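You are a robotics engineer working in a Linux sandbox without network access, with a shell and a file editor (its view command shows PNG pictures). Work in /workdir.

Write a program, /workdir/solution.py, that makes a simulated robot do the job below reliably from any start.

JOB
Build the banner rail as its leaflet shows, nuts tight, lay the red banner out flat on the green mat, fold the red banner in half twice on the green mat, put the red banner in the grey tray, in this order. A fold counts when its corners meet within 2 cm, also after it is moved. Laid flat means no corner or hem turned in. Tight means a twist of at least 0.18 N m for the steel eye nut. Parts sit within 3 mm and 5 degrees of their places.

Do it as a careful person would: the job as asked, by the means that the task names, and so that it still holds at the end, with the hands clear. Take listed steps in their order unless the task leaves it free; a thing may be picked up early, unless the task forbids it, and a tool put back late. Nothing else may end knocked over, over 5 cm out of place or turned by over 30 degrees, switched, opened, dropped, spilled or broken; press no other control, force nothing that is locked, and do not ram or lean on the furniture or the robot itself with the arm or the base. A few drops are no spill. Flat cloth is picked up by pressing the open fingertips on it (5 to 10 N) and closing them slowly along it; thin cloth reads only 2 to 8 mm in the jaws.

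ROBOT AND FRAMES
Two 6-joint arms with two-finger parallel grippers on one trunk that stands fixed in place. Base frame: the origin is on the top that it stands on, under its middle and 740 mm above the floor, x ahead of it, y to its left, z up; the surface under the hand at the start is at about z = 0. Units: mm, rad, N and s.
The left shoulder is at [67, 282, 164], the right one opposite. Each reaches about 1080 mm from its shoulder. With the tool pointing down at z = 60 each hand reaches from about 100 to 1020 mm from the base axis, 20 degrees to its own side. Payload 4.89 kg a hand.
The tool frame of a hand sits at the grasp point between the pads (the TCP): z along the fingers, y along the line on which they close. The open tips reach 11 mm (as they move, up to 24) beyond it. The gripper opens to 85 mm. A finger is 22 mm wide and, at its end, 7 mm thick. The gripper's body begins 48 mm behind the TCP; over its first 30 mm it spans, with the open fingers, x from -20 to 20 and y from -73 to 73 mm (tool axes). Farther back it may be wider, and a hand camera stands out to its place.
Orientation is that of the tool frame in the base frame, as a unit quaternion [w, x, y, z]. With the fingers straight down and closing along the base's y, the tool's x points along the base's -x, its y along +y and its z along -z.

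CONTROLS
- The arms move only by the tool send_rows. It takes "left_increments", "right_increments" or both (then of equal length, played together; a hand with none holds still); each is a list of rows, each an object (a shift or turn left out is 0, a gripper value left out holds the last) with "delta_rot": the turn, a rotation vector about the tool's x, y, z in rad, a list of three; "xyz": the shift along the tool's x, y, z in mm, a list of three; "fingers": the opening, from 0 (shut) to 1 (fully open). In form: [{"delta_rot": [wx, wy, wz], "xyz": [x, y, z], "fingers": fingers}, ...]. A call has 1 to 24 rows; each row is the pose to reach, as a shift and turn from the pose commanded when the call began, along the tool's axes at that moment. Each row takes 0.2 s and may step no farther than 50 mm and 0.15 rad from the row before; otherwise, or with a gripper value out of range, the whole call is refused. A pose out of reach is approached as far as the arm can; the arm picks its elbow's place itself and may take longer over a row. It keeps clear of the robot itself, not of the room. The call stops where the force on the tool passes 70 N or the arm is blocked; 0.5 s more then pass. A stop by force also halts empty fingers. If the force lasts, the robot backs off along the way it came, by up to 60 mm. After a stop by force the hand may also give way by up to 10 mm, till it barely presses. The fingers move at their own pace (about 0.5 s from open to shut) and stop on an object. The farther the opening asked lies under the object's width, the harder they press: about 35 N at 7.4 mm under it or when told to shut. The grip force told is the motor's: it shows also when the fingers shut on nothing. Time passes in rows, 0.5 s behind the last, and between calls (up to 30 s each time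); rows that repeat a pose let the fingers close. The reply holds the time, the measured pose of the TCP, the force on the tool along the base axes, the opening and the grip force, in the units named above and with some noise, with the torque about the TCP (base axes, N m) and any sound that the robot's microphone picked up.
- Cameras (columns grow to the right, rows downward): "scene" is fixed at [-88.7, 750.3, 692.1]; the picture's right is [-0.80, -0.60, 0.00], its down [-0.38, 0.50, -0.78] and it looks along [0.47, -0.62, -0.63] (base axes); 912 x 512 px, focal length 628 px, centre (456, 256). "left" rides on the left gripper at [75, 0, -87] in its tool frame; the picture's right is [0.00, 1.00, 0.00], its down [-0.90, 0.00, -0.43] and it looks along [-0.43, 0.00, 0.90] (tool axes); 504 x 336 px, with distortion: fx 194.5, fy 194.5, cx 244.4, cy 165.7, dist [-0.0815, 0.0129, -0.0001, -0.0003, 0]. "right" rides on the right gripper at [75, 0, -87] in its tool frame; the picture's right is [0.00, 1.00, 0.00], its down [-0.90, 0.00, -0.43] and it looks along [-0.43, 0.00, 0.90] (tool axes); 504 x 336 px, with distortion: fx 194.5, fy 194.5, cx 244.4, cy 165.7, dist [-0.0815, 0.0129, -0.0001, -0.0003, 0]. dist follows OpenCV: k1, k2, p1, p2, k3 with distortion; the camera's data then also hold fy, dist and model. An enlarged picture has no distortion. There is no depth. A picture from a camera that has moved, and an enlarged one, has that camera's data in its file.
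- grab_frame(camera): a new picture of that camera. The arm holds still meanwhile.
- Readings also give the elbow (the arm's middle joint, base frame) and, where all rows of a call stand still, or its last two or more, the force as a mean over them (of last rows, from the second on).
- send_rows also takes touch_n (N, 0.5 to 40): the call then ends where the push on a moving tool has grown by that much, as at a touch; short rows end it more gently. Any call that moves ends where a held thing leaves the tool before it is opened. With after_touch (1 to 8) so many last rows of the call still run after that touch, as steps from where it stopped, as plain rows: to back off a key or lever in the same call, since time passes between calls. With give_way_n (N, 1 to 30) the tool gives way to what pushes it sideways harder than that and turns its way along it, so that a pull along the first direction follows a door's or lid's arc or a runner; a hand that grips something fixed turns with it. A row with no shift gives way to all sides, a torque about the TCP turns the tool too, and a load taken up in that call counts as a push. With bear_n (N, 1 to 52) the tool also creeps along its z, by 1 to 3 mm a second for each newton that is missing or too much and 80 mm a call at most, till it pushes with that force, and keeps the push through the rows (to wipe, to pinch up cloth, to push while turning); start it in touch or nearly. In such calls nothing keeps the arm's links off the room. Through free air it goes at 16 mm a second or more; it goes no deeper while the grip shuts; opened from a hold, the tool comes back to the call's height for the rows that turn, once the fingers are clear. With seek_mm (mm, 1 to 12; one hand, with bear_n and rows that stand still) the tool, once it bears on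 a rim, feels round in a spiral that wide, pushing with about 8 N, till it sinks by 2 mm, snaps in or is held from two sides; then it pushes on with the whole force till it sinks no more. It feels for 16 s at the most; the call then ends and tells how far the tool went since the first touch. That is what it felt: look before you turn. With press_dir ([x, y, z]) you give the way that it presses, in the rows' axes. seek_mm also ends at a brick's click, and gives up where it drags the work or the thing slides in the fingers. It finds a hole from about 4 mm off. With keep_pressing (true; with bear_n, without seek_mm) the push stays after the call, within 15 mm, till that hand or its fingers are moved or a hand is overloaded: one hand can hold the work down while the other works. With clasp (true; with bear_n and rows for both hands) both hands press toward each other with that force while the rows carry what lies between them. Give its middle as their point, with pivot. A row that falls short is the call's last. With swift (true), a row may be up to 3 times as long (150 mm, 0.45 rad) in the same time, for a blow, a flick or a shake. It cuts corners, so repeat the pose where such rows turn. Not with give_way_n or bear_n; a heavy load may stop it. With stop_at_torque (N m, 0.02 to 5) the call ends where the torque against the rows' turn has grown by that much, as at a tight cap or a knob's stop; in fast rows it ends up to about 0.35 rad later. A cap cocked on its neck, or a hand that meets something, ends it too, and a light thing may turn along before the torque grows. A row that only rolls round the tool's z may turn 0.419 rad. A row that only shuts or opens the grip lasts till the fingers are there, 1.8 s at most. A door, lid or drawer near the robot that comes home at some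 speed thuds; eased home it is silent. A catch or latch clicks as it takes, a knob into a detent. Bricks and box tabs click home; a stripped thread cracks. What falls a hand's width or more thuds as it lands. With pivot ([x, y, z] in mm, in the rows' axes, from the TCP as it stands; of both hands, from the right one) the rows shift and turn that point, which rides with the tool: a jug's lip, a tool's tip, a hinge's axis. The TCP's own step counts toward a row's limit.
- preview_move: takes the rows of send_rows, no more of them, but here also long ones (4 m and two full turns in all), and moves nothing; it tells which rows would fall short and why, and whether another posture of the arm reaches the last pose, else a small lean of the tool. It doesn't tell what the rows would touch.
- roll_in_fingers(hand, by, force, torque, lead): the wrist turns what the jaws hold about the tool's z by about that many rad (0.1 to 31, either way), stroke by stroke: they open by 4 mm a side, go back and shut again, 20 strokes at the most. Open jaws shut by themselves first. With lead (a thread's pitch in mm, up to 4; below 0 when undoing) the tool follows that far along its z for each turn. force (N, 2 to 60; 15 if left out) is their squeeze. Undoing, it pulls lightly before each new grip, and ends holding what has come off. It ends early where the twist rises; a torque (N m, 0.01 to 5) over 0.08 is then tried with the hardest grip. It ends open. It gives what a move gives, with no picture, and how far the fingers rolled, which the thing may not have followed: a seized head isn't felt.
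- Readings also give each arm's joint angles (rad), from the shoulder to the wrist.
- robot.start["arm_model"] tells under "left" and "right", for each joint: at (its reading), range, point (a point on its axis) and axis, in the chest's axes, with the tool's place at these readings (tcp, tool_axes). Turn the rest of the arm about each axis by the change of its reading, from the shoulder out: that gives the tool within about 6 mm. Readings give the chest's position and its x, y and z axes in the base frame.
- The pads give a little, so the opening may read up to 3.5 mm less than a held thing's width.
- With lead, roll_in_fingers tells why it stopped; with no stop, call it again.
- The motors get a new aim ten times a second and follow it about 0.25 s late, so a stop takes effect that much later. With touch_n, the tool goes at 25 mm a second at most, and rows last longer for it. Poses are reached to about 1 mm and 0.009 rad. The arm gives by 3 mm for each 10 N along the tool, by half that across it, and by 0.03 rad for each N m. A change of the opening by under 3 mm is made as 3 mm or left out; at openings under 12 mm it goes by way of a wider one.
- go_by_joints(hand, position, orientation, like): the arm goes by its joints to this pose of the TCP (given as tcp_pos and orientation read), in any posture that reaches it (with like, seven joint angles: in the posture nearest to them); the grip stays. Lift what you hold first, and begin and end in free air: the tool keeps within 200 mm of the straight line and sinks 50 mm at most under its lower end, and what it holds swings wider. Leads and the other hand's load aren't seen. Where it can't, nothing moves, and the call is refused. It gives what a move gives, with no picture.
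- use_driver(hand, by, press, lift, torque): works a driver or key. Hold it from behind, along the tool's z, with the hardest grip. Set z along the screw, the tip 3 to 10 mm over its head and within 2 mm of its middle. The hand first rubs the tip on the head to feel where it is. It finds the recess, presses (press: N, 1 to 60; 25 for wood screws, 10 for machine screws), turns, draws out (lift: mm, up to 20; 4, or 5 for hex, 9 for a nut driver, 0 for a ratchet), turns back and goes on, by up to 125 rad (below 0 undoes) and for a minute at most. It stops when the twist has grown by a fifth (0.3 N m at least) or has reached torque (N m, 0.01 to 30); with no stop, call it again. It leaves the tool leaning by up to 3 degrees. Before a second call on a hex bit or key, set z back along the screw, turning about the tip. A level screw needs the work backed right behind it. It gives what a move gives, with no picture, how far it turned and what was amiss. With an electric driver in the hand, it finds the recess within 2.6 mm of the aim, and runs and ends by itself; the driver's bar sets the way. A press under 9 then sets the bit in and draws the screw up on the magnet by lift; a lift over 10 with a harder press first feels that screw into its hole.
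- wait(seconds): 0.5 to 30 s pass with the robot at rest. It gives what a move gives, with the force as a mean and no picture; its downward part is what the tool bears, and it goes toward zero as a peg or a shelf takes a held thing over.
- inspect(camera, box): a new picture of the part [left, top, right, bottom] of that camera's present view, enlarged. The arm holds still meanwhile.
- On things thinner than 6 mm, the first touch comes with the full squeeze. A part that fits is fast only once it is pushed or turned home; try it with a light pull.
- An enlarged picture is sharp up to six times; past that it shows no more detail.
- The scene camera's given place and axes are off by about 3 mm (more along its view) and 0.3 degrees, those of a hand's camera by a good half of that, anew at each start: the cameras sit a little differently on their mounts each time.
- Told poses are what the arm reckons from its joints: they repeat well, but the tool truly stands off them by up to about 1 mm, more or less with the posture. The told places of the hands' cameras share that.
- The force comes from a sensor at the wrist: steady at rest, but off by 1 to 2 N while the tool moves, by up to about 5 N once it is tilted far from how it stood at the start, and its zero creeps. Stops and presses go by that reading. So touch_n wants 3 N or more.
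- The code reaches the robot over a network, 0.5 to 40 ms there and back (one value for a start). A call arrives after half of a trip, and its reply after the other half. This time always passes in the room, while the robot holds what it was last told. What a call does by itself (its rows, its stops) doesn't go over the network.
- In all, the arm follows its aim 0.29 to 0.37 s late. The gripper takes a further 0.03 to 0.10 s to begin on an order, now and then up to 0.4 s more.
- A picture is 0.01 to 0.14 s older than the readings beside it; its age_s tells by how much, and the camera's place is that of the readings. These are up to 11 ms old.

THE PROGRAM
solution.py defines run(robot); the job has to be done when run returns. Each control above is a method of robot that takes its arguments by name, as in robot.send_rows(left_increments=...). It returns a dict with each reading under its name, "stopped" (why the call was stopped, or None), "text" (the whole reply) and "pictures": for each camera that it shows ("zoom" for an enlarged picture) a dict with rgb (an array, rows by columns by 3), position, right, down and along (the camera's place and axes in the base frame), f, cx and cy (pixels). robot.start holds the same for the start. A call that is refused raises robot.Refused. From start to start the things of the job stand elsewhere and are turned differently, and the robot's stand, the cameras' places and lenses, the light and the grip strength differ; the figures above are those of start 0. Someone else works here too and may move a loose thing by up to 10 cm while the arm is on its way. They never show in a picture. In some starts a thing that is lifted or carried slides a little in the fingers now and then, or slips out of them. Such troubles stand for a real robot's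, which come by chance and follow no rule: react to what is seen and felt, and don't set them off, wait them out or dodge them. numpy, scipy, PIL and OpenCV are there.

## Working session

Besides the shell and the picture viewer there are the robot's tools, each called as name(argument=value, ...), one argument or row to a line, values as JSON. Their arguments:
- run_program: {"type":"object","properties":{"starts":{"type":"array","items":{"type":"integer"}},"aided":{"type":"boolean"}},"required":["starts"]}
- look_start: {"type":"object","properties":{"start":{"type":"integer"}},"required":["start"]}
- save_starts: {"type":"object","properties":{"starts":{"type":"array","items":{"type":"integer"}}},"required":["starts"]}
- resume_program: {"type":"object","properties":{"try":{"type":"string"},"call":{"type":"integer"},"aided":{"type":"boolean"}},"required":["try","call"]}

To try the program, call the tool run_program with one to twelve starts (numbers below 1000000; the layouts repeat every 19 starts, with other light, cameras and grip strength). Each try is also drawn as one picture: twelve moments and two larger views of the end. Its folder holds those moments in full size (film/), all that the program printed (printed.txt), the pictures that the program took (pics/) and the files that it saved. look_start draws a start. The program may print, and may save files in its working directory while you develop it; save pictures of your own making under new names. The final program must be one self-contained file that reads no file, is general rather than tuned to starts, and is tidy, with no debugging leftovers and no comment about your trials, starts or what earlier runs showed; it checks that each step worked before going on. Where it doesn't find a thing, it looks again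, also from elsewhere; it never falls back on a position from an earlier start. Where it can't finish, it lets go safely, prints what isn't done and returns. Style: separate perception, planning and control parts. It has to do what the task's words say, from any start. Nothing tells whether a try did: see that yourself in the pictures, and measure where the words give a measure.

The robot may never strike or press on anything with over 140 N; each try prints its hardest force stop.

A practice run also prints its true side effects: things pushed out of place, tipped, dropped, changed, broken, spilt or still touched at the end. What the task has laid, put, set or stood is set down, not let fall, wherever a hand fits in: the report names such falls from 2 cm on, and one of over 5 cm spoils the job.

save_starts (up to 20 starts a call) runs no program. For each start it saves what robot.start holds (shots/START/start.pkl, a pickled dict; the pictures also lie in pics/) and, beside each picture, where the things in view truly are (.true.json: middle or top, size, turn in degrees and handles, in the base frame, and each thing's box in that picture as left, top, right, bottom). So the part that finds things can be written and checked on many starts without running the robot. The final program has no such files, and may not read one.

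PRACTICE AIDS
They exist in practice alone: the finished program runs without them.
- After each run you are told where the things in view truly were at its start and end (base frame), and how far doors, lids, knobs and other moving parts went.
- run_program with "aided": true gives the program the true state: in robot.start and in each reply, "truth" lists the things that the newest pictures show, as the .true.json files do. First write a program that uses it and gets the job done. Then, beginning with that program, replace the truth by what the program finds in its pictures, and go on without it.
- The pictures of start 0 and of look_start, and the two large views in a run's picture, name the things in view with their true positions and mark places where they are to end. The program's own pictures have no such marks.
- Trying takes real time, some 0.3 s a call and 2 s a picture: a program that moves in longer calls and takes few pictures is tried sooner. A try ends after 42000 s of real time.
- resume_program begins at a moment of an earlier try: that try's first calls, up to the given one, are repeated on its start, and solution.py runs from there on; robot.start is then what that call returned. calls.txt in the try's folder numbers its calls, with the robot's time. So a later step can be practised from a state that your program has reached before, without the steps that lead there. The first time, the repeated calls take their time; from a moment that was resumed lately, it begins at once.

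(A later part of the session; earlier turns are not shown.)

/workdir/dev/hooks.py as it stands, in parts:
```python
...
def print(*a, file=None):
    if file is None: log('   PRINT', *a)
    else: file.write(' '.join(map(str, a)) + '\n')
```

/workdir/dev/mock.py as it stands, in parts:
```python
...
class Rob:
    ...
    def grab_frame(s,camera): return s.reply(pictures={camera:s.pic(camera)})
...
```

View /workdir/view/a.png

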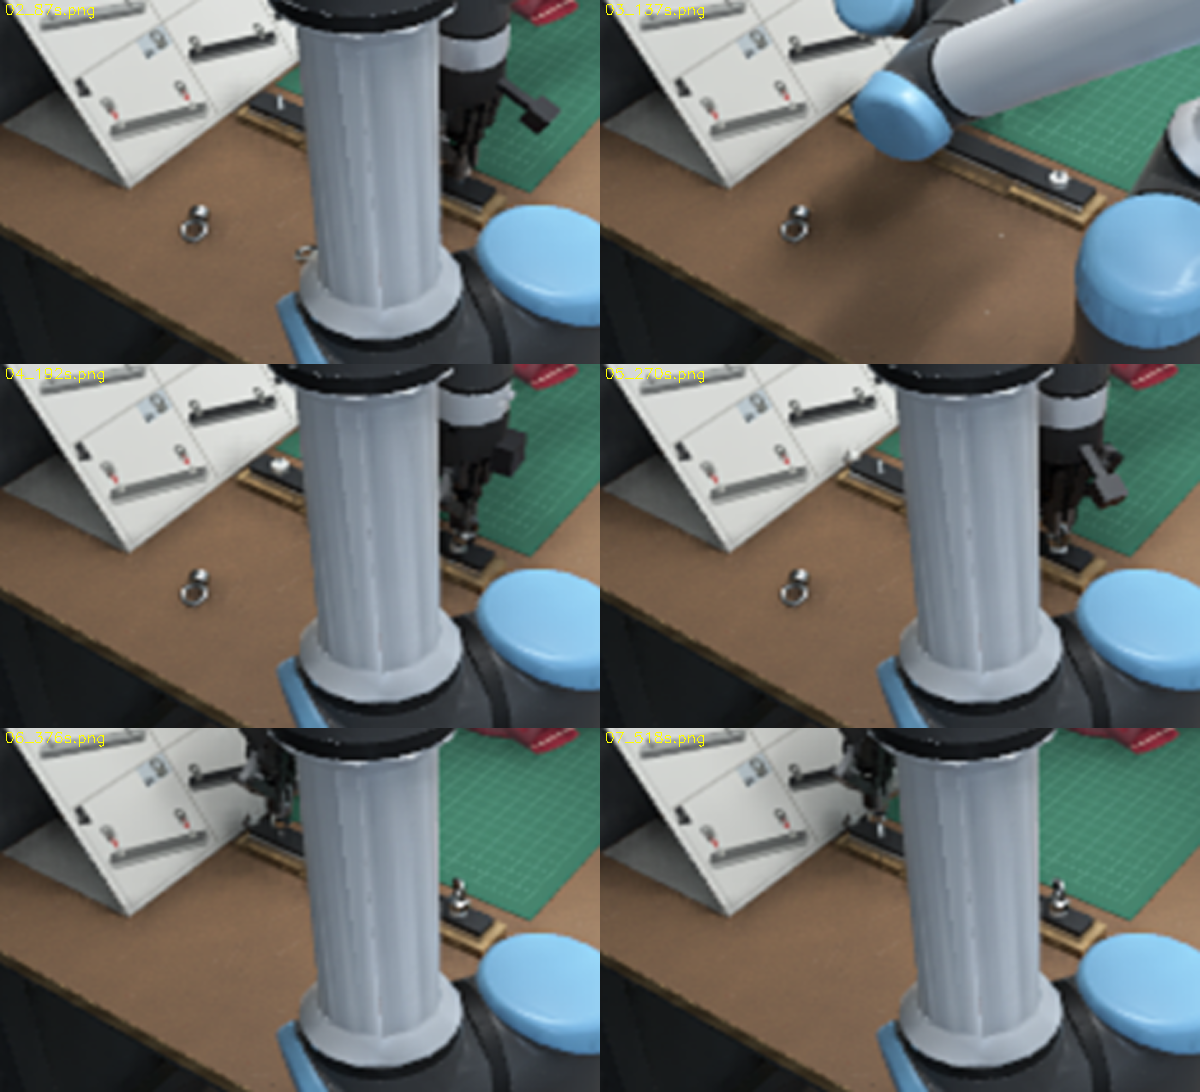

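```bash
cd /workdir && cat > dev/probe.py <<'E'
def run(robot):
    s = robot.start
    print(s["text"][:200].replace("\n", " "))
    for k in ("right_tcp_pos", "right_orientation", "right_ft_force", "right_ft_torque", "right_width", "stopped"):
        print(k, s.get(k))
    r = robot.grab_frame(camera="scene")
    for t in r.get("truth", []):
        if any(w in str(t.get("name")) for w in ("spacer", "rail", "strip", "nut")):
            print({k: v for k, v in t.items() if k != "box"})
E
cp dev/probe.py solution.py
```

```text
(no output)
```

resume_program(
  try="091_start2025",
  call=168,
  aided=true,
)

```text
start 2025: the program ran to its end; ended at 244 s after 1 calls; force stops 0; side effects: rail eye is still touched; picture: runs/092_start2025/film.png
truly, at the start (base frame, mm): black clamp strip middle [342.0, 320.0, 5.0], turned 4.0 degrees; white nylon spacer middle [219.0, 421.0, 5.0], turned -105.0 degrees; white nylon spacer middle [376.0, 406.0, 5.0], turned -48.0 degrees; steel eye nut middle [328.0, 385.0, 8.0], turned 74.0 degrees; steel eye nut middle [450.0, 418.0, 8.0], turned -160.0 degrees; red banner middle [399.0, -164.0, 27.0], its own corners [[323.0, -252.0, 4.0], [410.0, -221.0, 4.0], [537.0, -193.0, 4.0], [370.0, -95.0, 33.0]], 21% lying open; green mat top [372.0, -100.0, 3.0], turned -90.0 degrees; banner rail leaflet middle [644.0, 200.0, 133.0], turned -90.0 degrees; banner rail middle [372.0, 235.0, 29.0], turned 0.0 degrees
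truly, at the end (base frame, mm): black clamp strip middle [371.0, 236.0, 29.0], turned 0.0 degrees; white nylon spacer middle [542.0, 221.0, 16.0], turned -145.0 degrees; white nylon spacer middle [256.0, 235.0, 38.0], turned -77.0 degrees; steel eye nut middle [256.0, 235.0, 65.0], turned 78.0 degrees; steel eye nut middle [450.0, 418.0, 8.0], turned -160.0 degrees; red banner middle [399.0, -164.0, 27.0], its own corners [[323.0, -252.0, 4.0], [410.0, -221.0, 4.0], [537.0, -193.0, 4.0], [370.0, -95.0, 33.0]], 21% lying open; green mat top [372.0, -100.0, 3.0], turned -90.0 degrees; banner rail middle [371.0, 236.0, 29.0], turned 0.0 degrees; banner rail leaflet middle [644.0, 200.0, 133.0], turned -90.0 degrees
time_s: 243.5 left_tcp_pos: [-240.0, 793.0, 354.4] left_orientation: [-0.002, 0.902, -0.431, -0.002] left_ft_force: [0.2, 0.4, -0.3] left_ft_torque: [-0.06, 0.04, 0.01] left_width: 25.9 left_grasp_for
right_tcp_pos [256.9, 236.3, 87.8]
right_orientation [0.0, -0.633, 0.774, 0.002]
right_ft_force [0.0, -0.5, -0.1]
right_ft_torque [0.06, 0.0, -0.03]
right_width 5.9
stopped None
{'name': 'black clamp strip', 'centre': [371.0, 236.0, 29.0], 'size': [300.0, 28.0, 9.0], 'yaw': 0.0, 'tilt': 0, 'foot_top_z': [24.0, 33.0]}
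{'name': 'white nylon spacer', 'centre': [542.0, 221.0, 16.0], 'size': [18.0, 17.0, 10.0], 'yaw': -145.0, 'tilt': 126, 'foot_top_z': [5.0, 26.0]}
{'name': 'white nylon spacer', 'centre': [256.0, 235.0, 38.0], 'size': [18.0, 17.0, 10.0], 'yaw': -77.0, 'tilt': 0, 'foot_top_z': [33.0, 43.0]}
{'name': 'steel eye nut', 'centre': [256.0, 235.0, 65.0], 'size': [31.0, 22.0, 40.0], 'yaw': 78.0, 'tilt': 0, 'foot_top_z': [45.0, 85.0]}
{'name': 'steel eye nut', 'centre': [450.0, 418.0, 8.0], 'size': [31.0, 22.0, 40.0], 'yaw': -160.0, 'tilt': 107, 'foot_top_z': [-10.0, 25.0]}
{'name': 'banner rail', 'centre': [371.0, 236.0, 29.0], 'size': [300.0, 30.0, 45.0], 'yaw': 0.0, 'tilt': 0, 'foot_top_z': [6.0, 51.0]}
{'name': 'banner rail leaflet', 'centre': [644.0, 200.0, 133.0], 'size': [420.0, 193.0, 265.0], 'yaw': -90.0, 'tilt': 0, 'foot_top_z': [0.0, 265.0]}
```

resume_program(
  try="091_start2025",
  call=176,
  aided=true,
)

```text
start 2025: the program ran to its end; ended at 268 s after 1 calls; force stops 0; side effects: rail eye is still touched; picture: runs/093_start2025/film.png
truly, at the start (base frame, mm): black clamp strip middle [342.0, 320.0, 5.0], turned 4.0 degrees; white nylon spacer middle [219.0, 421.0, 5.0], turned -105.0 degrees; white nylon spacer middle [376.0, 406.0, 5.0], turned -48.0 degrees; steel eye nut middle [328.0, 385.0, 8.0], turned 74.0 degrees; steel eye nut middle [450.0, 418.0, 8.0], turned -160.0 degrees; red banner middle [399.0, -164.0, 27.0], its own corners [[323.0, -252.0, 4.0], [410.0, -221.0, 4.0], [537.0, -193.0, 4.0], [370.0, -95.0, 33.0]], 21% lying open; green mat top [372.0, -100.0, 3.0], turned -90.0 degrees; banner rail leaflet middle [644.0, 200.0, 133.0], turned -90.0 degrees; banner rail middle [372.0, 235.0, 29.0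], turned 0.0 degrees
truly, at the end (base frame, mm): black clamp strip middle [371.0, 236.0, 29.0], turned 0.0 degrees; white nylon spacer middle [542.0, 221.0, 16.0], turned -145.0 degrees; white nylon spacer middle [256.0, 235.0, 38.0], turned -77.0 degrees; steel eye nut middle [256.0, 236.0, 63.0], turned 79.0 degrees; steel eye nut middle [450.0, 418.0, 8.0], turned -160.0 degrees; red banner middle [399.0, -164.0, 27.0], its own corners [[323.0, -252.0, 4.0], [410.0, -221.0, 4.0], [537.0, -193.0, 4.0], [370.0, -95.0, 33.0]], 21% lying open; green mat top [372.0, -100.0, 3.0], turned -90.0 degrees; banner rail middle [371.0, 236.0, 29.0], turned 0.0 degrees; banner rail leaflet middle [644.0, 200.0, 133.0], turned -90.0 degrees
time_s: 268.0 left_tcp_pos: [-239.9, 793.0, 354.3] left_orientation: [-0.002, 0.902, -0.431, -0.002] left_ft_force: [0.3, -0.1, -0.5] left_ft_torque: [0.02, 0.06, 0.01] left_width: 25.9 left_grasp_for
right_tcp_pos [257.0, 236.3, 86.3]
right_orientation [0.001, -0.633, 0.774, 0.001]
right_ft_force [-0.9, 0.2, 0.8]
right_ft_torque [-0.04, -0.02, 0.02]
right_width 5.9
stopped None
{'name': 'black clamp strip', 'centre': [371.0, 236.0, 29.0], 'size': [300.0, 28.0, 9.0], 'yaw': 0.0, 'tilt': 0, 'foot_top_z': [24.0, 33.0]}
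{'name': 'white nylon spacer', 'centre': [542.0, 221.0, 16.0], 'size': [18.0, 17.0, 10.0], 'yaw': -145.0, 'tilt': 126, 'foot_top_z': [5.0, 26.0]}
{'name': 'white nylon spacer', 'centre': [256.0, 235.0, 38.0], 'size': [18.0, 17.0, 10.0], 'yaw': -77.0, 'tilt': 0, 'foot_top_z': [33.0, 43.0]}
{'name': 'steel eye nut', 'centre': [256.0, 236.0, 63.0], 'size': [31.0, 22.0, 40.0], 'yaw': 79.0, 'tilt': 0, 'foot_top_z': [43.0, 83.0]}
{'name': 'steel eye nut', 'centre': [450.0, 418.0, 8.0], 'size': [31.0, 22.0, 40.0], 'yaw': -160.0, 'tilt': 107, 'foot_top_z': [-10.0, 25.0]}
{'name': 'banner rail', 'centre': [371.0, 236.0, 29.0], 'size': [300.0, 30.0, 45.0], 'yaw': 0.0, 'tilt': 0, 'foot_top_z': [6.0, 51.0]}
{'name': 'banner rail leaflet', 'centre': [644.0, 200.0, 133.0], 'size': [420.0, 193.0, 265.0], 'yaw': -90.0, 'tilt': 0, 'foot_top_z': [0.0, 265.0]}
```

resume_program(
  try="091_start2025",
  call=154,
  aided=true,
)

```text
start 2025: the program ran to its end; ended at 203 s after 1 calls; force stops 0; side effects: rail eye is still touched; picture: runs/094_start2025/film.png
truly, at the start (base frame, mm): black clamp strip middle [342.0, 320.0, 5.0], turned 4.0 degrees; white nylon spacer middle [219.0, 421.0, 5.0], turned -105.0 degrees; white nylon spacer middle [376.0, 406.0, 5.0], turned -48.0 degrees; steel eye nut middle [328.0, 385.0, 8.0], turned 74.0 degrees; steel eye nut middle [450.0, 418.0, 8.0], turned -160.0 degrees; red banner middle [399.0, -164.0, 27.0], its own corners [[323.0, -252.0, 4.0], [410.0, -221.0, 4.0], [537.0, -193.0, 4.0], [370.0, -95.0, 33.0]], 21% lying open; green mat top [372.0, -100.0, 3.0], turned -90.0 degrees; banner rail leaflet middle [644.0, 200.0, 133.0], turned -90.0 degrees; banner rail middle [372.0, 235.0, 29.0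], turned 0.0 degrees
truly, at the end (base frame, mm): black clamp strip middle [370.0, 235.0, 29.0], turned 0.0 degrees; white nylon spacer middle [542.0, 221.0, 16.0], turned -145.0 degrees; white nylon spacer middle [256.0, 234.0, 38.0], turned -77.0 degrees; steel eye nut middle [255.0, 234.0, 70.0], turned 6.0 degrees; steel eye nut middle [450.0, 418.0, 8.0], turned -160.0 degrees; red banner middle [399.0, -164.0, 27.0], its own corners [[323.0, -252.0, 4.0], [410.0, -221.0, 4.0], [537.0, -193.0, 4.0], [370.0, -95.0, 33.0]], 21% lying open; green mat top [372.0, -100.0, 3.0], turned -90.0 degrees; banner rail middle [371.0, 234.0, 29.0], turned 0.0 degrees; banner rail leaflet middle [644.0, 200.0, 133.0], turned -90.0 degrees
time_s: 203.1 left_tcp_pos: [-240.0, 793.0, 354.4] left_orientation: [-0.002, 0.902, -0.431, -0.002] left_ft_force: [0.3, -0.1, -0.4] left_mean force: [0.28, 0.17, -0.29] left_ft_torque: [0.02, 0.05, 
right_tcp_pos [258.8, 234.1, 91.5]
right_orientation [0.003, 0.999, 0.051, -0.001]
right_ft_force [2.3, 0.5, 6.7]
right_ft_torque [-0.05, 0.05, 0.0]
right_width 5.9
stopped None
{'name': 'black clamp strip', 'centre': [370.0, 235.0, 29.0], 'size': [300.0, 28.0, 9.0], 'yaw': 0.0, 'tilt': 0, 'foot_top_z': [24.0, 33.0]}
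{'name': 'white nylon spacer', 'centre': [542.0, 221.0, 16.0], 'size': [18.0, 17.0, 10.0], 'yaw': -145.0, 'tilt': 126, 'foot_top_z': [5.0, 26.0]}
{'name': 'white nylon spacer', 'centre': [256.0, 234.0, 38.0], 'size': [18.0, 17.0, 10.0], 'yaw': -77.0, 'tilt': 0, 'foot_top_z': [33.0, 43.0]}
{'name': 'steel eye nut', 'centre': [255.0, 234.0, 70.0], 'size': [31.0, 22.0, 40.0], 'yaw': 6.0, 'tilt': 4, 'foot_top_z': [49.0, 91.0]}
{'name': 'steel eye nut', 'centre': [450.0, 418.0, 8.0], 'size': [31.0, 22.0, 40.0], 'yaw': -160.0, 'tilt': 107, 'foot_top_z': [-10.0, 25.0]}
{'name': 'banner rail', 'centre': [371.0, 234.0, 29.0], 'size': [300.0, 30.0, 45.0], 'yaw': 0.0, 'tilt': 0, 'foot_top_z': [6.0, 51.0]}
{'name': 'banner rail leaflet', 'centre': [644.0, 200.0, 133.0], 'size': [420.0, 193.0, 265.0], 'yaw': -90.0, 'tilt': 0, 'foot_top_z': [0.0, 265.0]}
```

resume_program(
  try="091_start2025",
  call=156,
  aided=true,
)

```text
start 2025: the program ran to its end; ended at 210 s after 1 calls; force stops 0; side effects: rail eye is still touched; picture: runs/095_start2025/film.png
truly, at the start (base frame, mm): black clamp strip middle [342.0, 320.0, 5.0], turned 4.0 degrees; white nylon spacer middle [219.0, 421.0, 5.0], turned -105.0 degrees; white nylon spacer middle [376.0, 406.0, 5.0], turned -48.0 degrees; steel eye nut middle [328.0, 385.0, 8.0], turned 74.0 degrees; steel eye nut middle [450.0, 418.0, 8.0], turned -160.0 degrees; red banner middle [399.0, -164.0, 27.0], its own corners [[323.0, -252.0, 4.0], [410.0, -221.0, 4.0], [537.0, -193.0, 4.0], [370.0, -95.0, 33.0]], 21% lying open; green mat top [372.0, -100.0, 3.0], turned -90.0 degrees; banner rail leaflet middle [644.0, 200.0, 133.0], turned -90.0 degrees; banner rail middle [372.0, 235.0, 29.0],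 turned 0.0 degrees
truly, at the end (base frame, mm): black clamp strip middle [371.0, 234.0, 29.0], turned 0.0 degrees; white nylon spacer middle [542.0, 221.0, 16.0], turned -145.0 degrees; white nylon spacer middle [256.0, 234.0, 38.0], turned -77.0 degrees; steel eye nut middle [256.0, 234.0, 68.0], turned 78.0 degrees; steel eye nut middle [450.0, 418.0, 8.0], turned -160.0 degrees; red banner middle [399.0, -164.0, 27.0], its own corners [[323.0, -252.0, 4.0], [410.0, -221.0, 4.0], [537.0, -193.0, 4.0], [370.0, -95.0, 33.0]], 21% lying open; green mat top [372.0, -100.0, 3.0], turned -90.0 degrees; banner rail middle [371.0, 235.0, 29.0], turned 0.0 degrees; banner rail leaflet middle [644.0, 200.0, 133.0], turned -90.0 degrees
time_s: 209.7 left_tcp_pos: [-240.0, 793.0, 354.4] left_orientation: [-0.002, 0.902, -0.431, -0.002] left_ft_force: [0.3, 0.2, -0.5] left_ft_torque: [-0.03, 0.05, 0.0] left_width: 25.9 left_grasp_forc
right_tcp_pos [256.9, 235.6, 89.3]
right_orientation [-0.002, -0.633, 0.774, -0.001]
right_ft_force [1.6, -0.6, 0.9]
right_ft_torque [0.04, 0.03, 0.02]
right_width 5.9
stopped None
{'name': 'black clamp strip', 'centre': [371.0, 234.0, 29.0], 'size': [300.0, 28.0, 9.0], 'yaw': 0.0, 'tilt': 0, 'foot_top_z': [24.0, 33.0]}
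{'name': 'white nylon spacer', 'centre': [542.0, 221.0, 16.0], 'size': [18.0, 17.0, 10.0], 'yaw': -145.0, 'tilt': 126, 'foot_top_z': [5.0, 26.0]}
{'name': 'white nylon spacer', 'centre': [256.0, 234.0, 38.0], 'size': [18.0, 17.0, 10.0], 'yaw': -77.0, 'tilt': 0, 'foot_top_z': [33.0, 43.0]}
{'name': 'steel eye nut', 'centre': [256.0, 234.0, 68.0], 'size': [31.0, 22.0, 40.0], 'yaw': 78.0, 'tilt': 0, 'foot_top_z': [48.0, 88.0]}
{'name': 'steel eye nut', 'centre': [450.0, 418.0, 8.0], 'size': [31.0, 22.0, 40.0], 'yaw': -160.0, 'tilt': 107, 'foot_top_z': [-10.0, 25.0]}
{'name': 'banner rail', 'centre': [371.0, 235.0, 29.0], 'size': [300.0, 30.0, 45.0], 'yaw': 0.0, 'tilt': 0, 'foot_top_z': [6.0, 51.0]}
{'name': 'banner rail leaflet', 'centre': [644.0, 200.0, 133.0], 'size': [420.0, 193.0, 265.0], 'yaw': -90.0, 'tilt': 0, 'foot_top_z': [0.0, 265.0]}
```

resume_program(
  try="091_start2025",
  call=152,
  aided=true,
)

```text
start 2025: the program ran to its end; ended at 201 s after 1 calls; force stops 0; side effects: rail eye is still touched; picture: runs/096_start2025/film.png
truly, at the start (base frame, mm): black clamp strip middle [342.0, 320.0, 5.0], turned 4.0 degrees; white nylon spacer middle [219.0, 421.0, 5.0], turned -105.0 degrees; white nylon spacer middle [376.0, 406.0, 5.0], turned -48.0 degrees; steel eye nut middle [328.0, 385.0, 8.0], turned 74.0 degrees; steel eye nut middle [450.0, 418.0, 8.0], turned -160.0 degrees; red banner middle [399.0, -164.0, 27.0], its own corners [[323.0, -252.0, 4.0], [410.0, -221.0, 4.0], [537.0, -193.0, 4.0], [370.0, -95.0, 33.0]], 21% lying open; green mat top [372.0, -100.0, 3.0], turned -90.0 degrees; banner rail leaflet middle [644.0, 200.0, 133.0], turned -90.0 degrees; banner rail middle [372.0, 235.0, 29.0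], turned 0.0 degrees
truly, at the end (base frame, mm): black clamp strip middle [371.0, 235.0, 29.0], turned 0.0 degrees; white nylon spacer middle [486.0, 235.0, 38.0], turned 98.0 degrees; white nylon spacer middle [256.0, 235.0, 38.0], turned -85.0 degrees; steel eye nut middle [253.0, 233.0, 74.0], turned 6.0 degrees; steel eye nut middle [450.0, 418.0, 8.0], turned -160.0 degrees; red banner middle [399.0, -164.0, 27.0], its own corners [[323.0, -252.0, 4.0], [410.0, -221.0, 4.0], [537.0, -193.0, 4.0], [370.0, -95.0, 33.0]], 21% lying open; green mat top [372.0, -100.0, 3.0], turned -90.0 degrees; banner rail middle [372.0, 235.0, 29.0], turned 0.0 degrees; banner rail leaflet middle [644.0, 200.0, 133.0], turned -90.0 degrees
time_s: 200.9 left_tcp_pos: [-240.0, 793.0, 354.4] left_orientation: [-0.002, 0.902, -0.431, -0.002] left_ft_force: [0.1, 0.2, -0.1] left_ft_torque: [-0.02, 0.02, 0.01] left_width: 25.9 left_grasp_for
right_tcp_pos [257.9, 233.7, 95.7]
right_orientation [0.004, 0.999, 0.052, 0.0]
right_ft_force [1.1, 0.1, -0.6]
right_ft_torque [0.0, 0.14, -0.02]
right_width 5.9
stopped None
{'name': 'black clamp strip', 'centre': [371.0, 235.0, 29.0], 'size': [300.0, 28.0, 9.0], 'yaw': 0.0, 'tilt': 0, 'foot_top_z': [24.0, 33.0]}
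{'name': 'white nylon spacer', 'centre': [486.0, 235.0, 38.0], 'size': [18.0, 17.0, 10.0], 'yaw': 98.0, 'tilt': 0, 'foot_top_z': [33.0, 43.0]}
{'name': 'white nylon spacer', 'centre': [256.0, 235.0, 38.0], 'size': [18.0, 17.0, 10.0], 'yaw': -85.0, 'tilt': 0, 'foot_top_z': [33.0, 43.0]}
{'name': 'steel eye nut', 'centre': [253.0, 233.0, 74.0], 'size': [31.0, 22.0, 40.0], 'yaw': 6.0, 'tilt': 5, 'foot_top_z': [52.0, 95.0]}
{'name': 'steel eye nut', 'centre': [450.0, 418.0, 8.0], 'size': [31.0, 22.0, 40.0], 'yaw': -160.0, 'tilt': 107, 'foot_top_z': [-10.0, 25.0]}
{'name': 'banner rail', 'centre': [372.0, 235.0, 29.0], 'size': [300.0, 30.0, 45.0], 'yaw': 0.0, 'tilt': 0, 'foot_top_z': [6.0, 51.0]}
{'name': 'banner rail leaflet', 'centre': [644.0, 200.0, 133.0], 'size': [420.0, 193.0, 265.0], 'yaw': -90.0, 'tilt': 0, 'foot_top_z': [0.0, 265.0]}
```

resume_program(
  try="091_start2025",
  call=117,
  aided=true,
)

```text
start 2025: the program ran to its end; ended at 165 s after 1 calls; force stops 0; side effects: rail eye is still touched; picture: runs/097_start2025/film.png
truly, at the start (base frame, mm): black clamp strip middle [342.0, 320.0, 5.0], turned 4.0 degrees; white nylon spacer middle [219.0, 421.0, 5.0], turned -105.0 degrees; white nylon spacer middle [376.0, 406.0, 5.0], turned -48.0 degrees; steel eye nut middle [328.0, 385.0, 8.0], turned 74.0 degrees; steel eye nut middle [450.0, 418.0, 8.0], turned -160.0 degrees; red banner middle [399.0, -164.0, 27.0], its own corners [[323.0, -252.0, 4.0], [410.0, -221.0, 4.0], [537.0, -193.0, 4.0], [370.0, -95.0, 33.0]], 21% lying open; green mat top [372.0, -100.0, 3.0], turned -90.0 degrees; banner rail leaflet middle [644.0, 200.0, 133.0], turned -90.0 degrees; banner rail middle [372.0, 235.0, 29.0], turned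 0.0 degrees
truly, at the end (base frame, mm): black clamp strip middle [370.0, 234.0, 29.0], turned 0.0 degrees; white nylon spacer middle [486.0, 235.0, 38.0], turned 74.0 degrees; white nylon spacer middle [255.0, 235.0, 38.0], turned -106.0 degrees; steel eye nut middle [251.0, 234.0, 71.0], turned 6.0 degrees; steel eye nut middle [450.0, 418.0, 8.0], turned -160.0 degrees; red banner middle [399.0, -164.0, 27.0], its own corners [[323.0, -252.0, 4.0], [410.0, -221.0, 4.0], [537.0, -193.0, 4.0], [370.0, -95.0, 33.0]], 21% lying open; green mat top [372.0, -100.0, 3.0], turned -90.0 degrees; banner rail middle [371.0, 234.0, 29.0], turned 0.0 degrees; banner rail leaflet middle [644.0, 200.0, 133.0], turned -90.0 degrees
time_s: 165.3 left_tcp_pos: [-240.0, 793.0, 354.4] left_orientation: [-0.002, 0.902, -0.431, -0.002] left_ft_force: [0.1, 0.2, -0.2] left_ft_torque: [-0.01, 0.03, 0.01] left_width: 25.9 left_grasp_for
right_tcp_pos [255.8, 234.6, 92.7]
right_orientation [0.004, 0.999, 0.052, 0.0]
right_ft_force [0.5, -0.4, 0.8]
right_ft_torque [0.06, 0.09, -0.01]
right_width 5.9
stopped stopped in row 1 (right hand): the force on the tool changed by as much as was asked; the commanded pose now lies on the row's line, as far along as the tool got
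{'name': 'black clamp strip', 'centre': [370.0, 234.0, 29.0], 'size': [300.0, 28.0, 9.0], 'yaw': 0.0, 'tilt': 0, 'foot_top_z': [24.0, 33.0]}
{'name': 'white nylon spacer', 'centre': [486.0, 235.0, 38.0], 'size': [18.0, 17.0, 10.0], 'yaw': 74.0, 'tilt': 0, 'foot_top_z': [33.0, 43.0]}
{'name': 'white nylon spacer', 'centre': [255.0, 235.0, 38.0], 'size': [18.0, 17.0, 10.0], 'yaw': -106.0, 'tilt': 0, 'foot_top_z': [33.0, 43.0]}
{'name': 'steel eye nut', 'centre': [251.0, 234.0, 71.0], 'size': [31.0, 22.0, 40.0], 'yaw': 6.0, 'tilt': 3, 'foot_top_z': [50.0, 91.0]}
{'name': 'steel eye nut', 'centre': [450.0, 418.0, 8.0], 'size': [31.0, 22.0, 40.0], 'yaw': -160.0, 'tilt': 107, 'foot_top_z': [-10.0, 25.0]}
{'name': 'banner rail', 'centre': [371.0, 234.0, 29.0], 'size': [300.0, 30.0, 45.0], 'yaw': 0.0, 'tilt': 0, 'foot_top_z': [6.0, 51.0]}
{'name': 'banner rail leaflet', 'centre': [644.0, 200.0, 133.0], 'size': [420.0, 193.0, 265.0], 'yaw': -90.0, 'tilt': 0, 'foot_top_z': [0.0, 265.0]}
```

```bash
cd /workdir && cat src/*.py > solution.py; cat src/24_find.py src/40_grasps.py; cat dev/build.sh; ls dev; for f in f2 v4 v6 f4 n3; do echo "--- $f"; cat dev/$f*.py | head -90; done
```

```text
class Box:
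    """A level rectangle: centre, heading of its long side and size."""

    def __init__(self, xy, angle, size):
        self.xy, self.angle, self.size = np.asarray(xy, float), angle, np.asarray(size, float)
        self.basis = np.array([direction(angle), across(direction(angle))])

    def point(self, along, side=0.0):
        return self.xy + vec(along, side) @ self.basis

    def local(self, points):
        return (np.asarray(points, float)[..., :2] - self.xy) @ self.basis.T

    def outside(self, points):
        """How far the points lie outside; below 0 within."""
        return (np.abs(self.local(points)) - self.size / 2).max(-1)


def box_round(plan, mask):
    (x, y), size, degrees = cv2.minAreaRect(np.argwhere(mask)[:, ::-1].astype(np.float32))
    angle = heading(plan.basis[0]) + math.radians(degrees) + (math.pi / 2 if size[0] < size[1] else 0)
    return Box(plan.point((x, y)), wrap(angle, math.pi), (vec(max(size), min(size)) + 1) * plan.pitch)


def find_mat(views):
    plans = [Plan(view, vec(380, 0), vec(450, 700), MAT_TOP, 2.0) for view in views]
    green = np.any([plan.seen & (plan.colours()[0] < -0.4) for plan in plans], 0)
    green = largest(morph(morph(green, cv2.MORPH_CLOSE, 2), cv2.MORPH_OPEN, 3))
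    if green.any():
        box = box_round(plans[0], green)
        if np.abs(box.size - MAT_SIZE).max() < 25:
            return Box(box.xy, wrap(box.angle - math.pi / 2, math.pi) + math.pi / 2, MAT_SIZE)
    return None


def find_leaflet(view, mat):
    """The ground under the leaflet's stand, which rises from the box's near side; None if unseen."""
    plan = Plan(view, mat.xy + vec(250, 250), vec(200, 400), 0.0, 2.0)
    hues, grey, light = plan.colours()
    paper = morph(plan.seen & (grey > 0.5) & (light > 0.2) & (np.abs(hues) < 0.3), cv2.MORPH_CLOSE, 4)
    paper = largest(morph(paper, cv2.MORPH_OPEN, 11))
    rows = np.flatnonzero(paper.any(1))
    if len(rows) < 60:
        return None
    front = plan.point(np.c_[paper.argmax(1)[rows], rows])
    front = front[front[:, 0] < np.percentile(front[:, 0], 30) + 15]
    dx, dy, x, y = cv2.fitLine(front.astype(np.float32), cv2.DIST_L1, 0, 0.01, 0.01).ravel()
    edge = Box((x, y), wrap(math.atan2(dy, dx) - math.pi / 2, math.pi) + math.pi / 2, (0, 0))
    span = edge.local(front)[:, 0]
    return Box(edge.point((span.max() + span.min()) / 2, -LEAFLET_DEPTH / 2), edge.angle,
               (np.ptp(span) + 20, LEAFLET_DEPTH))


def find_bar(views, z, size, bright):
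    """The best match for a long grey bar, bright or dark, whose top lies at this height."""
    pitch, total, count = 2.5, 0.0, 0.0
    for view in views:
        plan = Plan(view, vec(330, 150), 560, z, pitch)
        hues, grey, light = plan.colours()
        match = np.clip(2.5 * grey - 0.9, 0, 1) * (np.abs(hues) < 0.3) * ((light > 0.22) == bright)
        total, count = total + match * plan.seen, count + plan.seen
    image = np.where(count > 0, total / np.maximum(count, 1), 0.5).astype(np.float32)
    middle, (length, width) = image.shape[0] // 2, np.round(size / pitch).astype(int)
    best = (0.0, None)
    for degrees in np.arange(-90, 90, 1.5):
        spin = cv2.getRotationMatrix2D((middle, middle), degrees, 1)
        turned = cv2.warpAffine(image, spin, image.shape)
        flank, gap = cv2.blur(turned, (length + 1, 3)), width // 2 + 5
        scores = cv2.blur(turned, (length + 1, width | 1)) - np.maximum(np.roll(flank, gap, 0), np.roll(flank, -gap, 0))
        if scores.max() > best[0]:
            xy = plan.point(cv2.invertAffineTransform(spin) @ np.r_[peak(scores), 1])
            best = (scores.max(), Box(xy, math.radians(degrees), size))
    return best[1] if best[0] > 0.5 else None


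def find_strip(views):
    """The loose strip, lying flat or standing on an edge, or None."""
    for kind, z, width in (("strip", STRIP_THICKNESS, STRIP_SIZE[1]), ("standing strip", 20.0, 15.0)):
        bar = find_bar(views, z, vec(STRIP_SIZE[0], width), False)
        if bar:
            return Sighting(bar.xy, bar.angle, 1.0, kind)
    return None


def find_specks(view, centre, half, covered, posts):
    """Places of small things that stand out from the table or the mat, clear of covered boxes and of posts."""
    plan = Plan(view, centre, half, 6.0, 1.0)
    hues, grey, _ = plan.colours()
    mat, table = hues < -0.4, (np.abs(hues) < 0.25) & (np.abs(grey) < 0.3)
    ground = morph(plan.seen & (mat | table), cv2.MORPH_OPEN, 4)
    banner = morph(morph(hues > 0.35, cv2.MORPH_OPEN, 4), cv2.MORPH_DILATE, 8)
    inside = morph(hull(ground), cv2.MORPH_ERODE, 3) & ~banner
    for box in covered:
        inside &= box.outside(plan.xy) > 0
    for base in ARM_BASE.values():
        inside &= np.linalg.norm(plan.xy - base, axis=-1) > 85
    for top in posts:
        shadow = np.zeros(inside.shape, np.uint8)
        cv2.line(shadow, *map(tuple, plan.cast([at_height(top, RAIL_TOP), top]).tolist()), 1, 44)
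        inside &= shadow == 0
    odd = morph(inside & (grey > 0.35) & (np.abs(hues) < 0.3), cv2.MORPH_OPEN, 1)
    labels, _ = ndimage.label(morph(odd, cv2.MORPH_CLOSE, 4))
    specks = []
    for index, window in enumerate(ndimage.find_objects(labels), 1):
        pixels = np.argwhere(labels[window] == index)[:, ::-1] + (window[1].start, window[0].start)
        size = sorted(cv2.minAreaRect(pixels.astype(np.float32))[1])
        if len(pixels) > 70 and size[0] > 7 and 12 < size[1] < 60:
            specks.append(plan.point(pixels.mean(0)))
    return specks


def shade_round(view, point, radius):
    """The median greyness and lightness (over that of the table) on a level circle round a point.

    What is overexposed is lighter than it reads.
    """
    plan = Plan(view, point, 45, point[2], 0.5)
    _, grey, light = plan.colours()
    light = light + 0.3 * np.clip((plan.rgb.min(-1) - 230.0) / 15, 0, 1)
    ring = np.abs(np.linalg.norm(plan.xy - point[:2], axis=-1) - radius) < 0.8
    return float(np.median(grey[ring])), float(np.median(light[ring]))


def is_white(view, part):
    top = at_height(part.xy, part.floor + (SPACER_HEIGHT if part.kind == "flat spacer" else 2 * SPACER_RADIUS))
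    grey, light = shade_round(view, top, 6.0 if part.kind == "flat spacer" else 2.5)
    return grey > 0.4 and light > 0.35


PART_PERIODS = {"flat spacer": 0.0, "tipped spacer": math.pi, "lying nut": 2 * math.pi, "standing nut": math.pi}


def fit_part(view, xy, floor, reach=14.0):
    """The spacer or nut whose silhouette and outline best explain what lies near xy, or None."""
    plan = Plan(view, xy, reach + 32, floor + 8, 0.6)
    hues, grey, _ = plan.colours()
    odd = (np.clip(2 * grey - 0.3, 0, 1) * np.clip((0.55 - np.abs(hues)) / 0.2, 0, 1) * plan.seen).astype(np.float32)
    evidence, cut = 1.4 * odd - 0.4, int(reach / plan.pitch)
    leads = []
    for kind, period in PART_PERIODS.items():
        matches = []
        for angle in np.arange(0, period + 0.01, 0.15):
            pattern = part_silhouette(plan, kind, xy, angle, floor)[cut:-cut, cut:-cut]
            scores = cv2.matchTemplate(evidence, pattern, cv2.TM_CCORR) / math.sqrt(pattern.sum() * 400) * plan.pitch
            matches.append((scores.max(), angle, *(xy + (peak(scores) - cut) * plan.pitch)))
        leads.append((kind, *max(matches)))
    # Steel mirrors the ground, which can lead the silhouette astray; the outline is then sought more widely.
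    for slack, turns, least in ((2.5, 1, 0.25), (9.0, 4, 0.3)):
        found = []
        for kind, cover, angle, x, y in leads:
            angles = angle + 0.15 * np.arange(-turns, turns + 1) if PART_PERIODS[kind] else (0.0,)
            seen = fit_outline(view, part_outline(kind, floor), vec(x, y), slack, angles, 0.8)
            seen.kind, seen.floor = kind, floor
            merit = seen.score + 0.5 * cover
            if seen.score > least and merit > 0.37 and ("nut" in kind or is_white(view, seen)):
                found.append((merit, seen))
        if found:
            return max(found, key=lambda entry: entry[0])[1]
    return None

# ======================================================================================
# Planning: routes, and grasps for the rigid parts
# ======================================================================================

HAND_CORNERS = np.array([(x, s * y, z) for s in (-1, 1) for x, y, z in (
    (20, 73, -48), (-20, 73, -48), (100, 25, -70), (45, 45, -110), (-45, 45, -110))], float)

# A way to hold a part: where along it and how high, the hand's turn to it, the width there, the
# opening with which the fingers come down, and how far their tips stay above the floor.
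Hold = namedtuple("Hold", "offset height turn width opening tips")
HOLDS = {"strip": [Hold(0, 7, 0, 28, 42, 2)],
         "flat spacer": [Hold(0, 7, 0, 18, 30, 2)],
         "tipped spacer": [Hold(0, 7, 0, 18, 30, 2)],
         "lying nut": [Hold(-16.5, 12, 0, 22, 31, 2), Hold(10, 6, 0, 28.6, 37, 1.2), Hold(1, 4, math.pi / 2, 40, 48, 0.6)],
         "standing nut": [Hold(0, EYE_HEIGHT, 0, 6, 24, 17)]}


def fingertip_corners(opening):
    return np.array([(x, s * (opening / 2 + y), finger_reach(opening))
                     for s in (-1, 1) for x in (-11, 0, 11) for y in (0, 7)], float)


def leaflet_clearance(leaflet, position, axes, opening=50.0):
    """How far the hand stays from the leaflet's slope."""
    if leaflet is None:
        return 100.0
    points = position + np.vstack([HAND_CORNERS, fingertip_corners(opening)]) @ axes.T
    along, side = leaflet.local(points).T
    slope = LEAFLET_SLOPE * np.minimum(LEAFLET_DEPTH / 2 - side, LEAFLET_DEPTH)
    over = (points[:, 2] - slope) / math.hypot(1, LEAFLET_SLOPE)
    return float(np.maximum(over, np.abs(along) - leaflet.size[0] / 2).min())


def plan_route(hand, start, goal, clearance, leaflet):
    """Poses from start to goal: up and away from the other arm's base, round the own one, and down."""
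    ends = []
    for p, r in (start, goal):
        away = p[:2] - ARM_BASE[other(hand)]
        gate = ARM_BASE[other(hand)] + unit(away) * max(norm(away), 230.0)
        ends.append((at_height(gate if p[2] < clearance else p, max(p[2], clearance)), r))
    swing = [ends[0]] + swing_path(hand, *ends)
    lifted = [(p + UP * 1.7 * max(0.0, 25 - leaflet_clearance(leaflet, p, r)), r) for p, r in swing]
    return [start] + lifted + [goal]


def leaned(axes, towards, angle):
    return turn(at_height(across(direction(towards)), 0) * angle) @ axes


def reach_margin(hand, position, axes):
    """How far a pose lies within the ring round the arm's base in which the wrist can be."""
    radius = norm((position - WRIST_TO_TCP * axes[:, 2])[:2] - ARM_BASE[hand])
    return min(radius - 268.0, 903.0 - radius)


class Grasp:
    """A way to take a part: yaw is the hand's heading before it leans by lean toward the heading towards."""

    def __init__(self, part, hold, hand, yaw, towards=0.0, lean=0.0):
        self.part, self.hold, self.hand, self.yaw, self.towards, self.lean = part, hold, hand, yaw, towards, lean
        self.axes = leaned(tool(yaw), towards, lean)
        corners = np.vstack([fingertip_corners(hold.opening), fingertip_corners(hold.width)]) @ self.axes.T
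        aim = at_height(part.xy + hold.offset * direction(part.angle), part.floor + hold.height)
        back = (part.floor + hold.tips - corners[:, 2].min() - aim[2]) / self.axes[2, 2]
        self.position = aim + self.axes[:, 2] * back
        self.hover = self.position - 55 * self.axes[:, 2]

    def renewed(self, part):
        """The same grasp for a new sighting of the part."""
        turned = 0.0 if part.kind == "flat spacer" else wrap(part.angle - self.part.angle, math.pi)
        return Grasp(part, self.hold, self.hand, self.yaw + turned, self.towards + turned, self.lean)

    def is_plain(self):
        return self.hand == "right" and self.lean == 0 and self.hold is HOLDS[self.part.kind][0]

    def resembles(self, grasp):
        return (self.hand == grasp.hand and norm(self.position - grasp.position) < 8
                and abs(math.sin(self.yaw - grasp.yaw)) < 0.3)


def grasp_cost(grasp, scene):
    tips = grasp.position + fingertip_corners(grasp.hold.opening) @ grasp.axes.T
    room = scene.room_at(tips, grasp.part)
    body = grasp.position + HAND_CORNERS @ grasp.axes.T
    crowded = max(0.0, 130.0 - np.linalg.norm(body[:, :2] - ARM_BASE[other(grasp.hand)], axis=1).min())
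    posts = [(post - grasp.position) @ grasp.axes for post in scene.posts]
    return (4 * grasp.lean + 2.6 * (grasp.hand == "left") + (not grasp.is_plain())
            + 1.5 * HOLDS[grasp.part.kind].index(grasp.hold)
            + 0.1 * abs(wrist_roll(grasp.hand, grasp.position, grasp.axes))
            + 0.3 * max(0.0, 6.0 - room) + 6 * (room < 0) + 0.01 * crowded
            + 6 * sum(abs(x) < 40 and abs(y) < 85 and z < -42 for x, y, z in posts)
            + 2 * sum(grasp.resembles(missed) for missed in scene.missed))


def leans_for(part, hand, yaw):
    """The leans (towards, angle) worth trying for a grasp."""
    if part.kind == "tipped spacer":
        return [(yaw, 0.45), (yaw + math.pi, 0.45)]
    ways = [yaw, yaw + math.pi]
    if part.kind == "lying nut":
        ways += [heading(part.xy - ARM_BASE["left"]), heading(ARM_BASE[hand] - part.xy)]
    return [(0.0, 0.0)] + [(towards, lean) for towards in ways for lean in (0.2, 0.35, 0.5)
                           if lean < 0.4 or abs(math.sin(towards - yaw)) < 0.7]


def grasp_options(part, scene):
    """Grasps of a part that look reachable, the best first."""
    if part.kind == "flat spacer":
        yaws = heading(part.xy - ARM_BASE["left"]) + np.arange(12) * math.pi / 6
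    else:
        yaws = part.angle + vec(0, math.pi)
    grasps = [Grasp(part, hold, hand, yaw, *lean) for hold in HOLDS[part.kind] for hand in HANDS
              for yaw in yaws + hold.turn for lean in leans_for(part, hand, yaw)]
    return sorted((grasp for grasp in grasps
                   if reach_margin(grasp.hand, grasp.position, grasp.axes) > 0
                   and abs(wrist_roll(grasp.hand, grasp.position, grasp.axes)) < 2.9
                   and leaflet_clearance(scene.leaflet, grasp.position, grasp.axes, grasp.hold.opening) > 6),
                  key=lambda grasp: grasp_cost(grasp, scene))
#!/bin/sh
cd /workdir; extra=""; for n in "$@"; do extra="$extra dev/$n.py"; done
cat src/*.py dev/hooks.py $extra > solution.py && python -c "import ast;ast.parse(open('solution.py').read())"
an1.py
an10.py
an11.py
an12.py
an13.py
an14.py
an15.py
an16.py
an2.py
an3.py
an4.py
an5.py
an6.py
an7.py
an8.py
an9.py
base0.py
bg.sh
build.sh
c1.py
c2.py
c3.py
c4.py
c5.py
cl.py
cu.py
cv.py
devlib.py
dr.py
du.py
e2.py
e3.py
e4.py
e5.py
e6.py
e7.py
e8.py
e9.py
eh.py
f1.py
f2.py
f2a.py
f3.py
f4.py
fe.py
fp.py
fq.py
fr.py
fv.py
fw.py
fx.py
g1.py
g2.py
g3.py
g4.py
g5.py
g6.py
g7.py
g8.py
g8_047.py
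g8_048.py
g8_049.py
g8_050.py
g8_052.py
g8_053.py
g8_054.py
g8_hem.py
g8_spine2.py
g9.py
glib.py
gm.sh
hooks.py
hp.py
last.sh
lib.py
mk.sh
mock.py
mp.py
n1.py
n2.py
n3.py
p1.py
p2.py
p3.py
pk.py
probe.py
pv.py
r1.py
r2.py
rp.py
rq.py
s1.py
s2.py
s3.py
s4.py
s5.py
sc.py
sheet.py
sim.py
sk.py
sp.py
sq.py
st.py
studpics.py
sv.py
sv2.py
t1.py
t2.py
t3.py
t4.py
t5.py
t6.py
t7.py
t8.py
t9.py
tc1.py
tk.py
tm.py
tq.py
tr.py
ts.py
tt1.py
tt2.py
tz.py
u0.py
u1.py
u2.py
u3.py
ulib.py
v1.py
v2.py
v3.py
v4.py
v5.py
v6.py
w1.py
--- f2

def print(*a, file=None):
    if file is None: log('   PRINT', *a)
    else: file.write(' '.join(map(str, a)) + '\n')
def banner():
    for t in TRUTH.get('now', []):
        if t['name']=='red banner': return t
def corners(): return np.array(banner()['own_corners'],float)
def spread():
    t=banner()
    if not t: return -1
    c=corners(); return max(norm(a-b) for a in c for b in c)
def pairs():
    t=banner()
    if not t: return -1
    c=corners(); d=lambda i,j:norm(c[i]-c[j])
    return min(max(d(0,1),d(2,3)),max(d(0,3),d(1,2)))
def logc(tag):
    t=banner()
    if t: log('   C',tag,*[f1(c).replace('.0','') for c in t['own_corners']],'open',t['lies_open'],'top',t['top_z'])
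def after(owner,name,fn):
    f0=getattr(owner,name)
    def _w(*a,**k):
        r=f0(*a,**k); fn(a,r); return r
    setattr(owner,name,_w)
def before(owner,name,fn):
    f0=getattr(owner,name)
    def _w(*a,**k):
        fn(a); return f0(*a,**k)
    setattr(owner,name,_w)
def showp(p): return '[%s %s in%.0f yaw%.2f]'%(p.hand[0],f1(p.spot),math.degrees(heading(p.inward)),p.yaw)
def _survey(a,r):
    logc('survey'); t=banner(); tag=''
    if t: tag='/S%.0f'%spread() if spread()<80 else '/P%.0f'%pairs() if pairs()<70 else '/o%.2f'%t['lies_open'] if isinstance(t['lies_open'],float) else ''
    log('   = STEP survey area %.2f%s'%(r.area/BANNER_SIZE.prod(),tag))
after(Fingers,'survey',_survey)
after(Sheet,'__init__',lambda a,r:log('   = sheet sides',f1(a[0].sides),'gaps',f1(a[0].gaps),'dents',f1(a[0].dents),'skew %.0f'%a[0].skew,*map(f1,a[0].corners)))
before(Fingers,'pinch',lambda a:log('   = pinch',*map(showp,a[1])))
after(Fingers,'pinch',lambda a,r:logc('pinched %s'%r))
before(Fingers,'unpinch',lambda a:logc('laid'))
before(Fingers,'draw_off',lambda a:logc('laid'))
before(Fingers,'back_off',lambda a:logc('laid'))
after(Folder,'find_flap',lambda a,r:log('   = flap',f1(r.origin),'half %.1f'%r.half,f1(r.places['left']),'P%.0f'%pairs()))
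before(Fingers,'slide',lambda a:log('   = slide',*['%s%s+%s'%(s.hand[0],f1(s.spot),f1(s.shift)) for s in a[1]]))
after(Spreader,'smooth',lambda a,r:r and log('   = '+a[0].tried[-1][:3].upper()))
after(Spreader,'tauten',lambda a,r:logc('taut %.0f'%r))
after(Spreader,'take_first_corner',lambda a,r:log('   = COR'))
after(Spreader,'take_opposite_corner',lambda a,r:log('   = OPP' if r else '   = NOOPP'))
after(Spreader,'take_next_corner',lambda a,r:log('   = NXT%.0f'%math.degrees(a[1].slant) if r else '   = NONXT'))
after(Spreader,'by_hem',lambda a,r:r and log('   = HEM%+d'%a[0].held_side))
after(Spreader,'look_from_left',lambda a,r:(logc('look'),r and log('   = tips',*['%s k%.1f d%.0f'%(f1(t.xy),cornerness(t),norm(at_height(t.xy,4)-a[0].fingers.tips('right'))) for t in r.tips()])))
before(Folder,'first_fold',lambda a:log('   = FLAT'))
before(Folder,'second_fold',lambda a:log('   = FOLD2'))
before(Stower,'stow',lambda a:log('   = STOW'))
after(Stower,'survey',lambda a,r:(logc('tray'),log('   = END/S%.0f'%spread())))
VERB=[0]
_c1=Arms.call
def _call2(self,control,**k):
    r=_c1(self,control,**k)
    if VERB[0] and control=='send_rows': logc('v')
    return r
_call2.__name__='_call'
Arms.call=_call2
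for o,n in ((Folder,'first_fold'),(Folder,'second_fold'),(Stower,'stow')):
    before(o,n,lambda a:VERB.__setitem__(0,1))
before(Fingers,'look_over',lambda a:VERB.__setitem__(0,0)); after(Stower,'find_tray',lambda a,r:VERB.__setitem__(0,1))
def shot(arms,tag,cams=('scene','left','right')):
    for cam in cams:
        r=arms.robot.grab_frame(camera=cam); cv2.imwrite('x_%03d_%s_%s.png'%(CALLN[0],tag,cam),np.asarray(r['pictures'][cam]['rgb'])[...,::-1])
def variants(robot): pass
def go(robot):
    arms=Arms(robot); eyes=Eyes(arms); scene=Scene(); variants(robot)
    arms.travel({'left':(vec(400,400,330),tool(0)),'right':OVERVIEW},330)
    view=eyes.whole('right'); scene.mat=mat=find_mat([view]); scene.leaflet=arms.leaflet=find_leaflet(view,mat)
    scene.tray=find_tray(view,beside(mat),vec(260,200)); log('mat',show(mat),'tray',show(scene.tray))
    scene.rail=Box(on_mat(mat,0,335),0,RAIL_SIZE)
    BannerJob(arms,eyes,scene).do(); log('DONE')
LIMIT[0]=215
run=guarded(go)
import sys,glob,re
for R in sorted(glob.glob('/workdir/runs/%s_start*'%sys.argv[1])):
    L=open(R+'/log.txt').read().splitlines()
    ks=[i for i,l in enumerate(L) if '= FOLD2' in l]
    for k in ks[:1]:
        print('==',R[-3:],L[k-1].strip(),[l for l in L if l.startswith('mat')][0][4:25]); who=''
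        for l in L[k+1:]:
            m=re.match(r'\d+ [\d.]+ (\S+)',l)
            if m: who=m.group(1).split('<')[0]; w=re.findall(r'w([\d.]+)',l)
            if l.startswith('   C v') or 'C survey' in l: print('  %-12s'%who,w[-1],' '.join(re.findall(r'\(\S+\)',l)))
            if 'C survey' in l: break
--- v4
after(Folder,'find_near_corner',lambda a,r:log('   = near',f1(r),'drift',f1(r-a[1].near_corner())))
after(Stower,'clamp',lambda a,r:(log('   = WID%.1f'%a[0].arms.width('right')),shot(a[0].arms,'clamped',('right',))))
after(Stower,'raise_fold',lambda a,r:shot(a[0].arms,'arch',('right',)))
before(Packet,'clamping',lambda a:shot(TRUTH['arms'],'under',('right',)))
before(Stower,'stow',lambda a:TRUTH.__setitem__('arms',a[0].arms))
after(BannerJob,'is_stowed',lambda a,r:log('   = STOWED%d'%r))
before(Fingers,'find_raised_corner',lambda a:TRUTH.__setitem__('ears',[]))
after(Cloth,'tip_near',lambda a,r:TRUTH.get('ears',[]).append(r.gap))
after(Fingers,'find_raised_corner',lambda a,r:(log('   = raised',r,f1(TRUTH['ears'])),r is not None and log('   = EAR')))
--- v6
import os
def start_no():
    try: return int(os.getcwd().rsplit('start',1)[-1])
    except ValueError: return 0
LIMIT[0]=520
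def variants(robot):
    k=start_no()%2
    log('   = VAR%d'%k)
after(Sheet,'juts',lambda a,r:log('   = JUT%.0f,%.0f'%tuple(r)))
--- f4
# full job with logs (after f2)
trace(None,'fit_part','find_bar','find_mat','find_leaflet','calibrate_mount')
trace(Bench,'choose_grasp','lower')
trace(RailBuilder,'fit_strip','fit_spacer','fit_nut','look_at_stud','measure_strip')
def _rail_done(a,r):
    sc=a[0].scene; log('mat',show(sc.mat),'tray',show(sc.tray)); log('   = RAIL'); LIMIT[0]=a[0].arms.state['time_s']+CLOTH_TIME[0]
CLOTH_TIME=[300]
after(RailBuilder,'build',_rail_done)
def go(robot):
    variants(robot); REAL_RUN(robot); log('DONE')
LIMIT[0]=620
run=guarded(go)
--- n3
# a whole search for the coverage map, then the rail
CLOTH_TIME[0]=0; LIMIT[0]=900
trace(RailBuilder,'feel_strip','seat_rail')
trace(Arms,'move_and_weigh')
def _full(a,r):
    if start_no()%3==0:
        b=a[0].bench; log('   = FULL'); b.search(lambda:False); log('   = parts',show(b.scene.parts)); b.search(lambda:len(b.scene.parts)>3)
before(RailBuilder,'fit_spacer',lambda a:a[1]==0 and not TRUTH.get('full') and (TRUTH.__setitem__('full',1),_full(a,None)))
```

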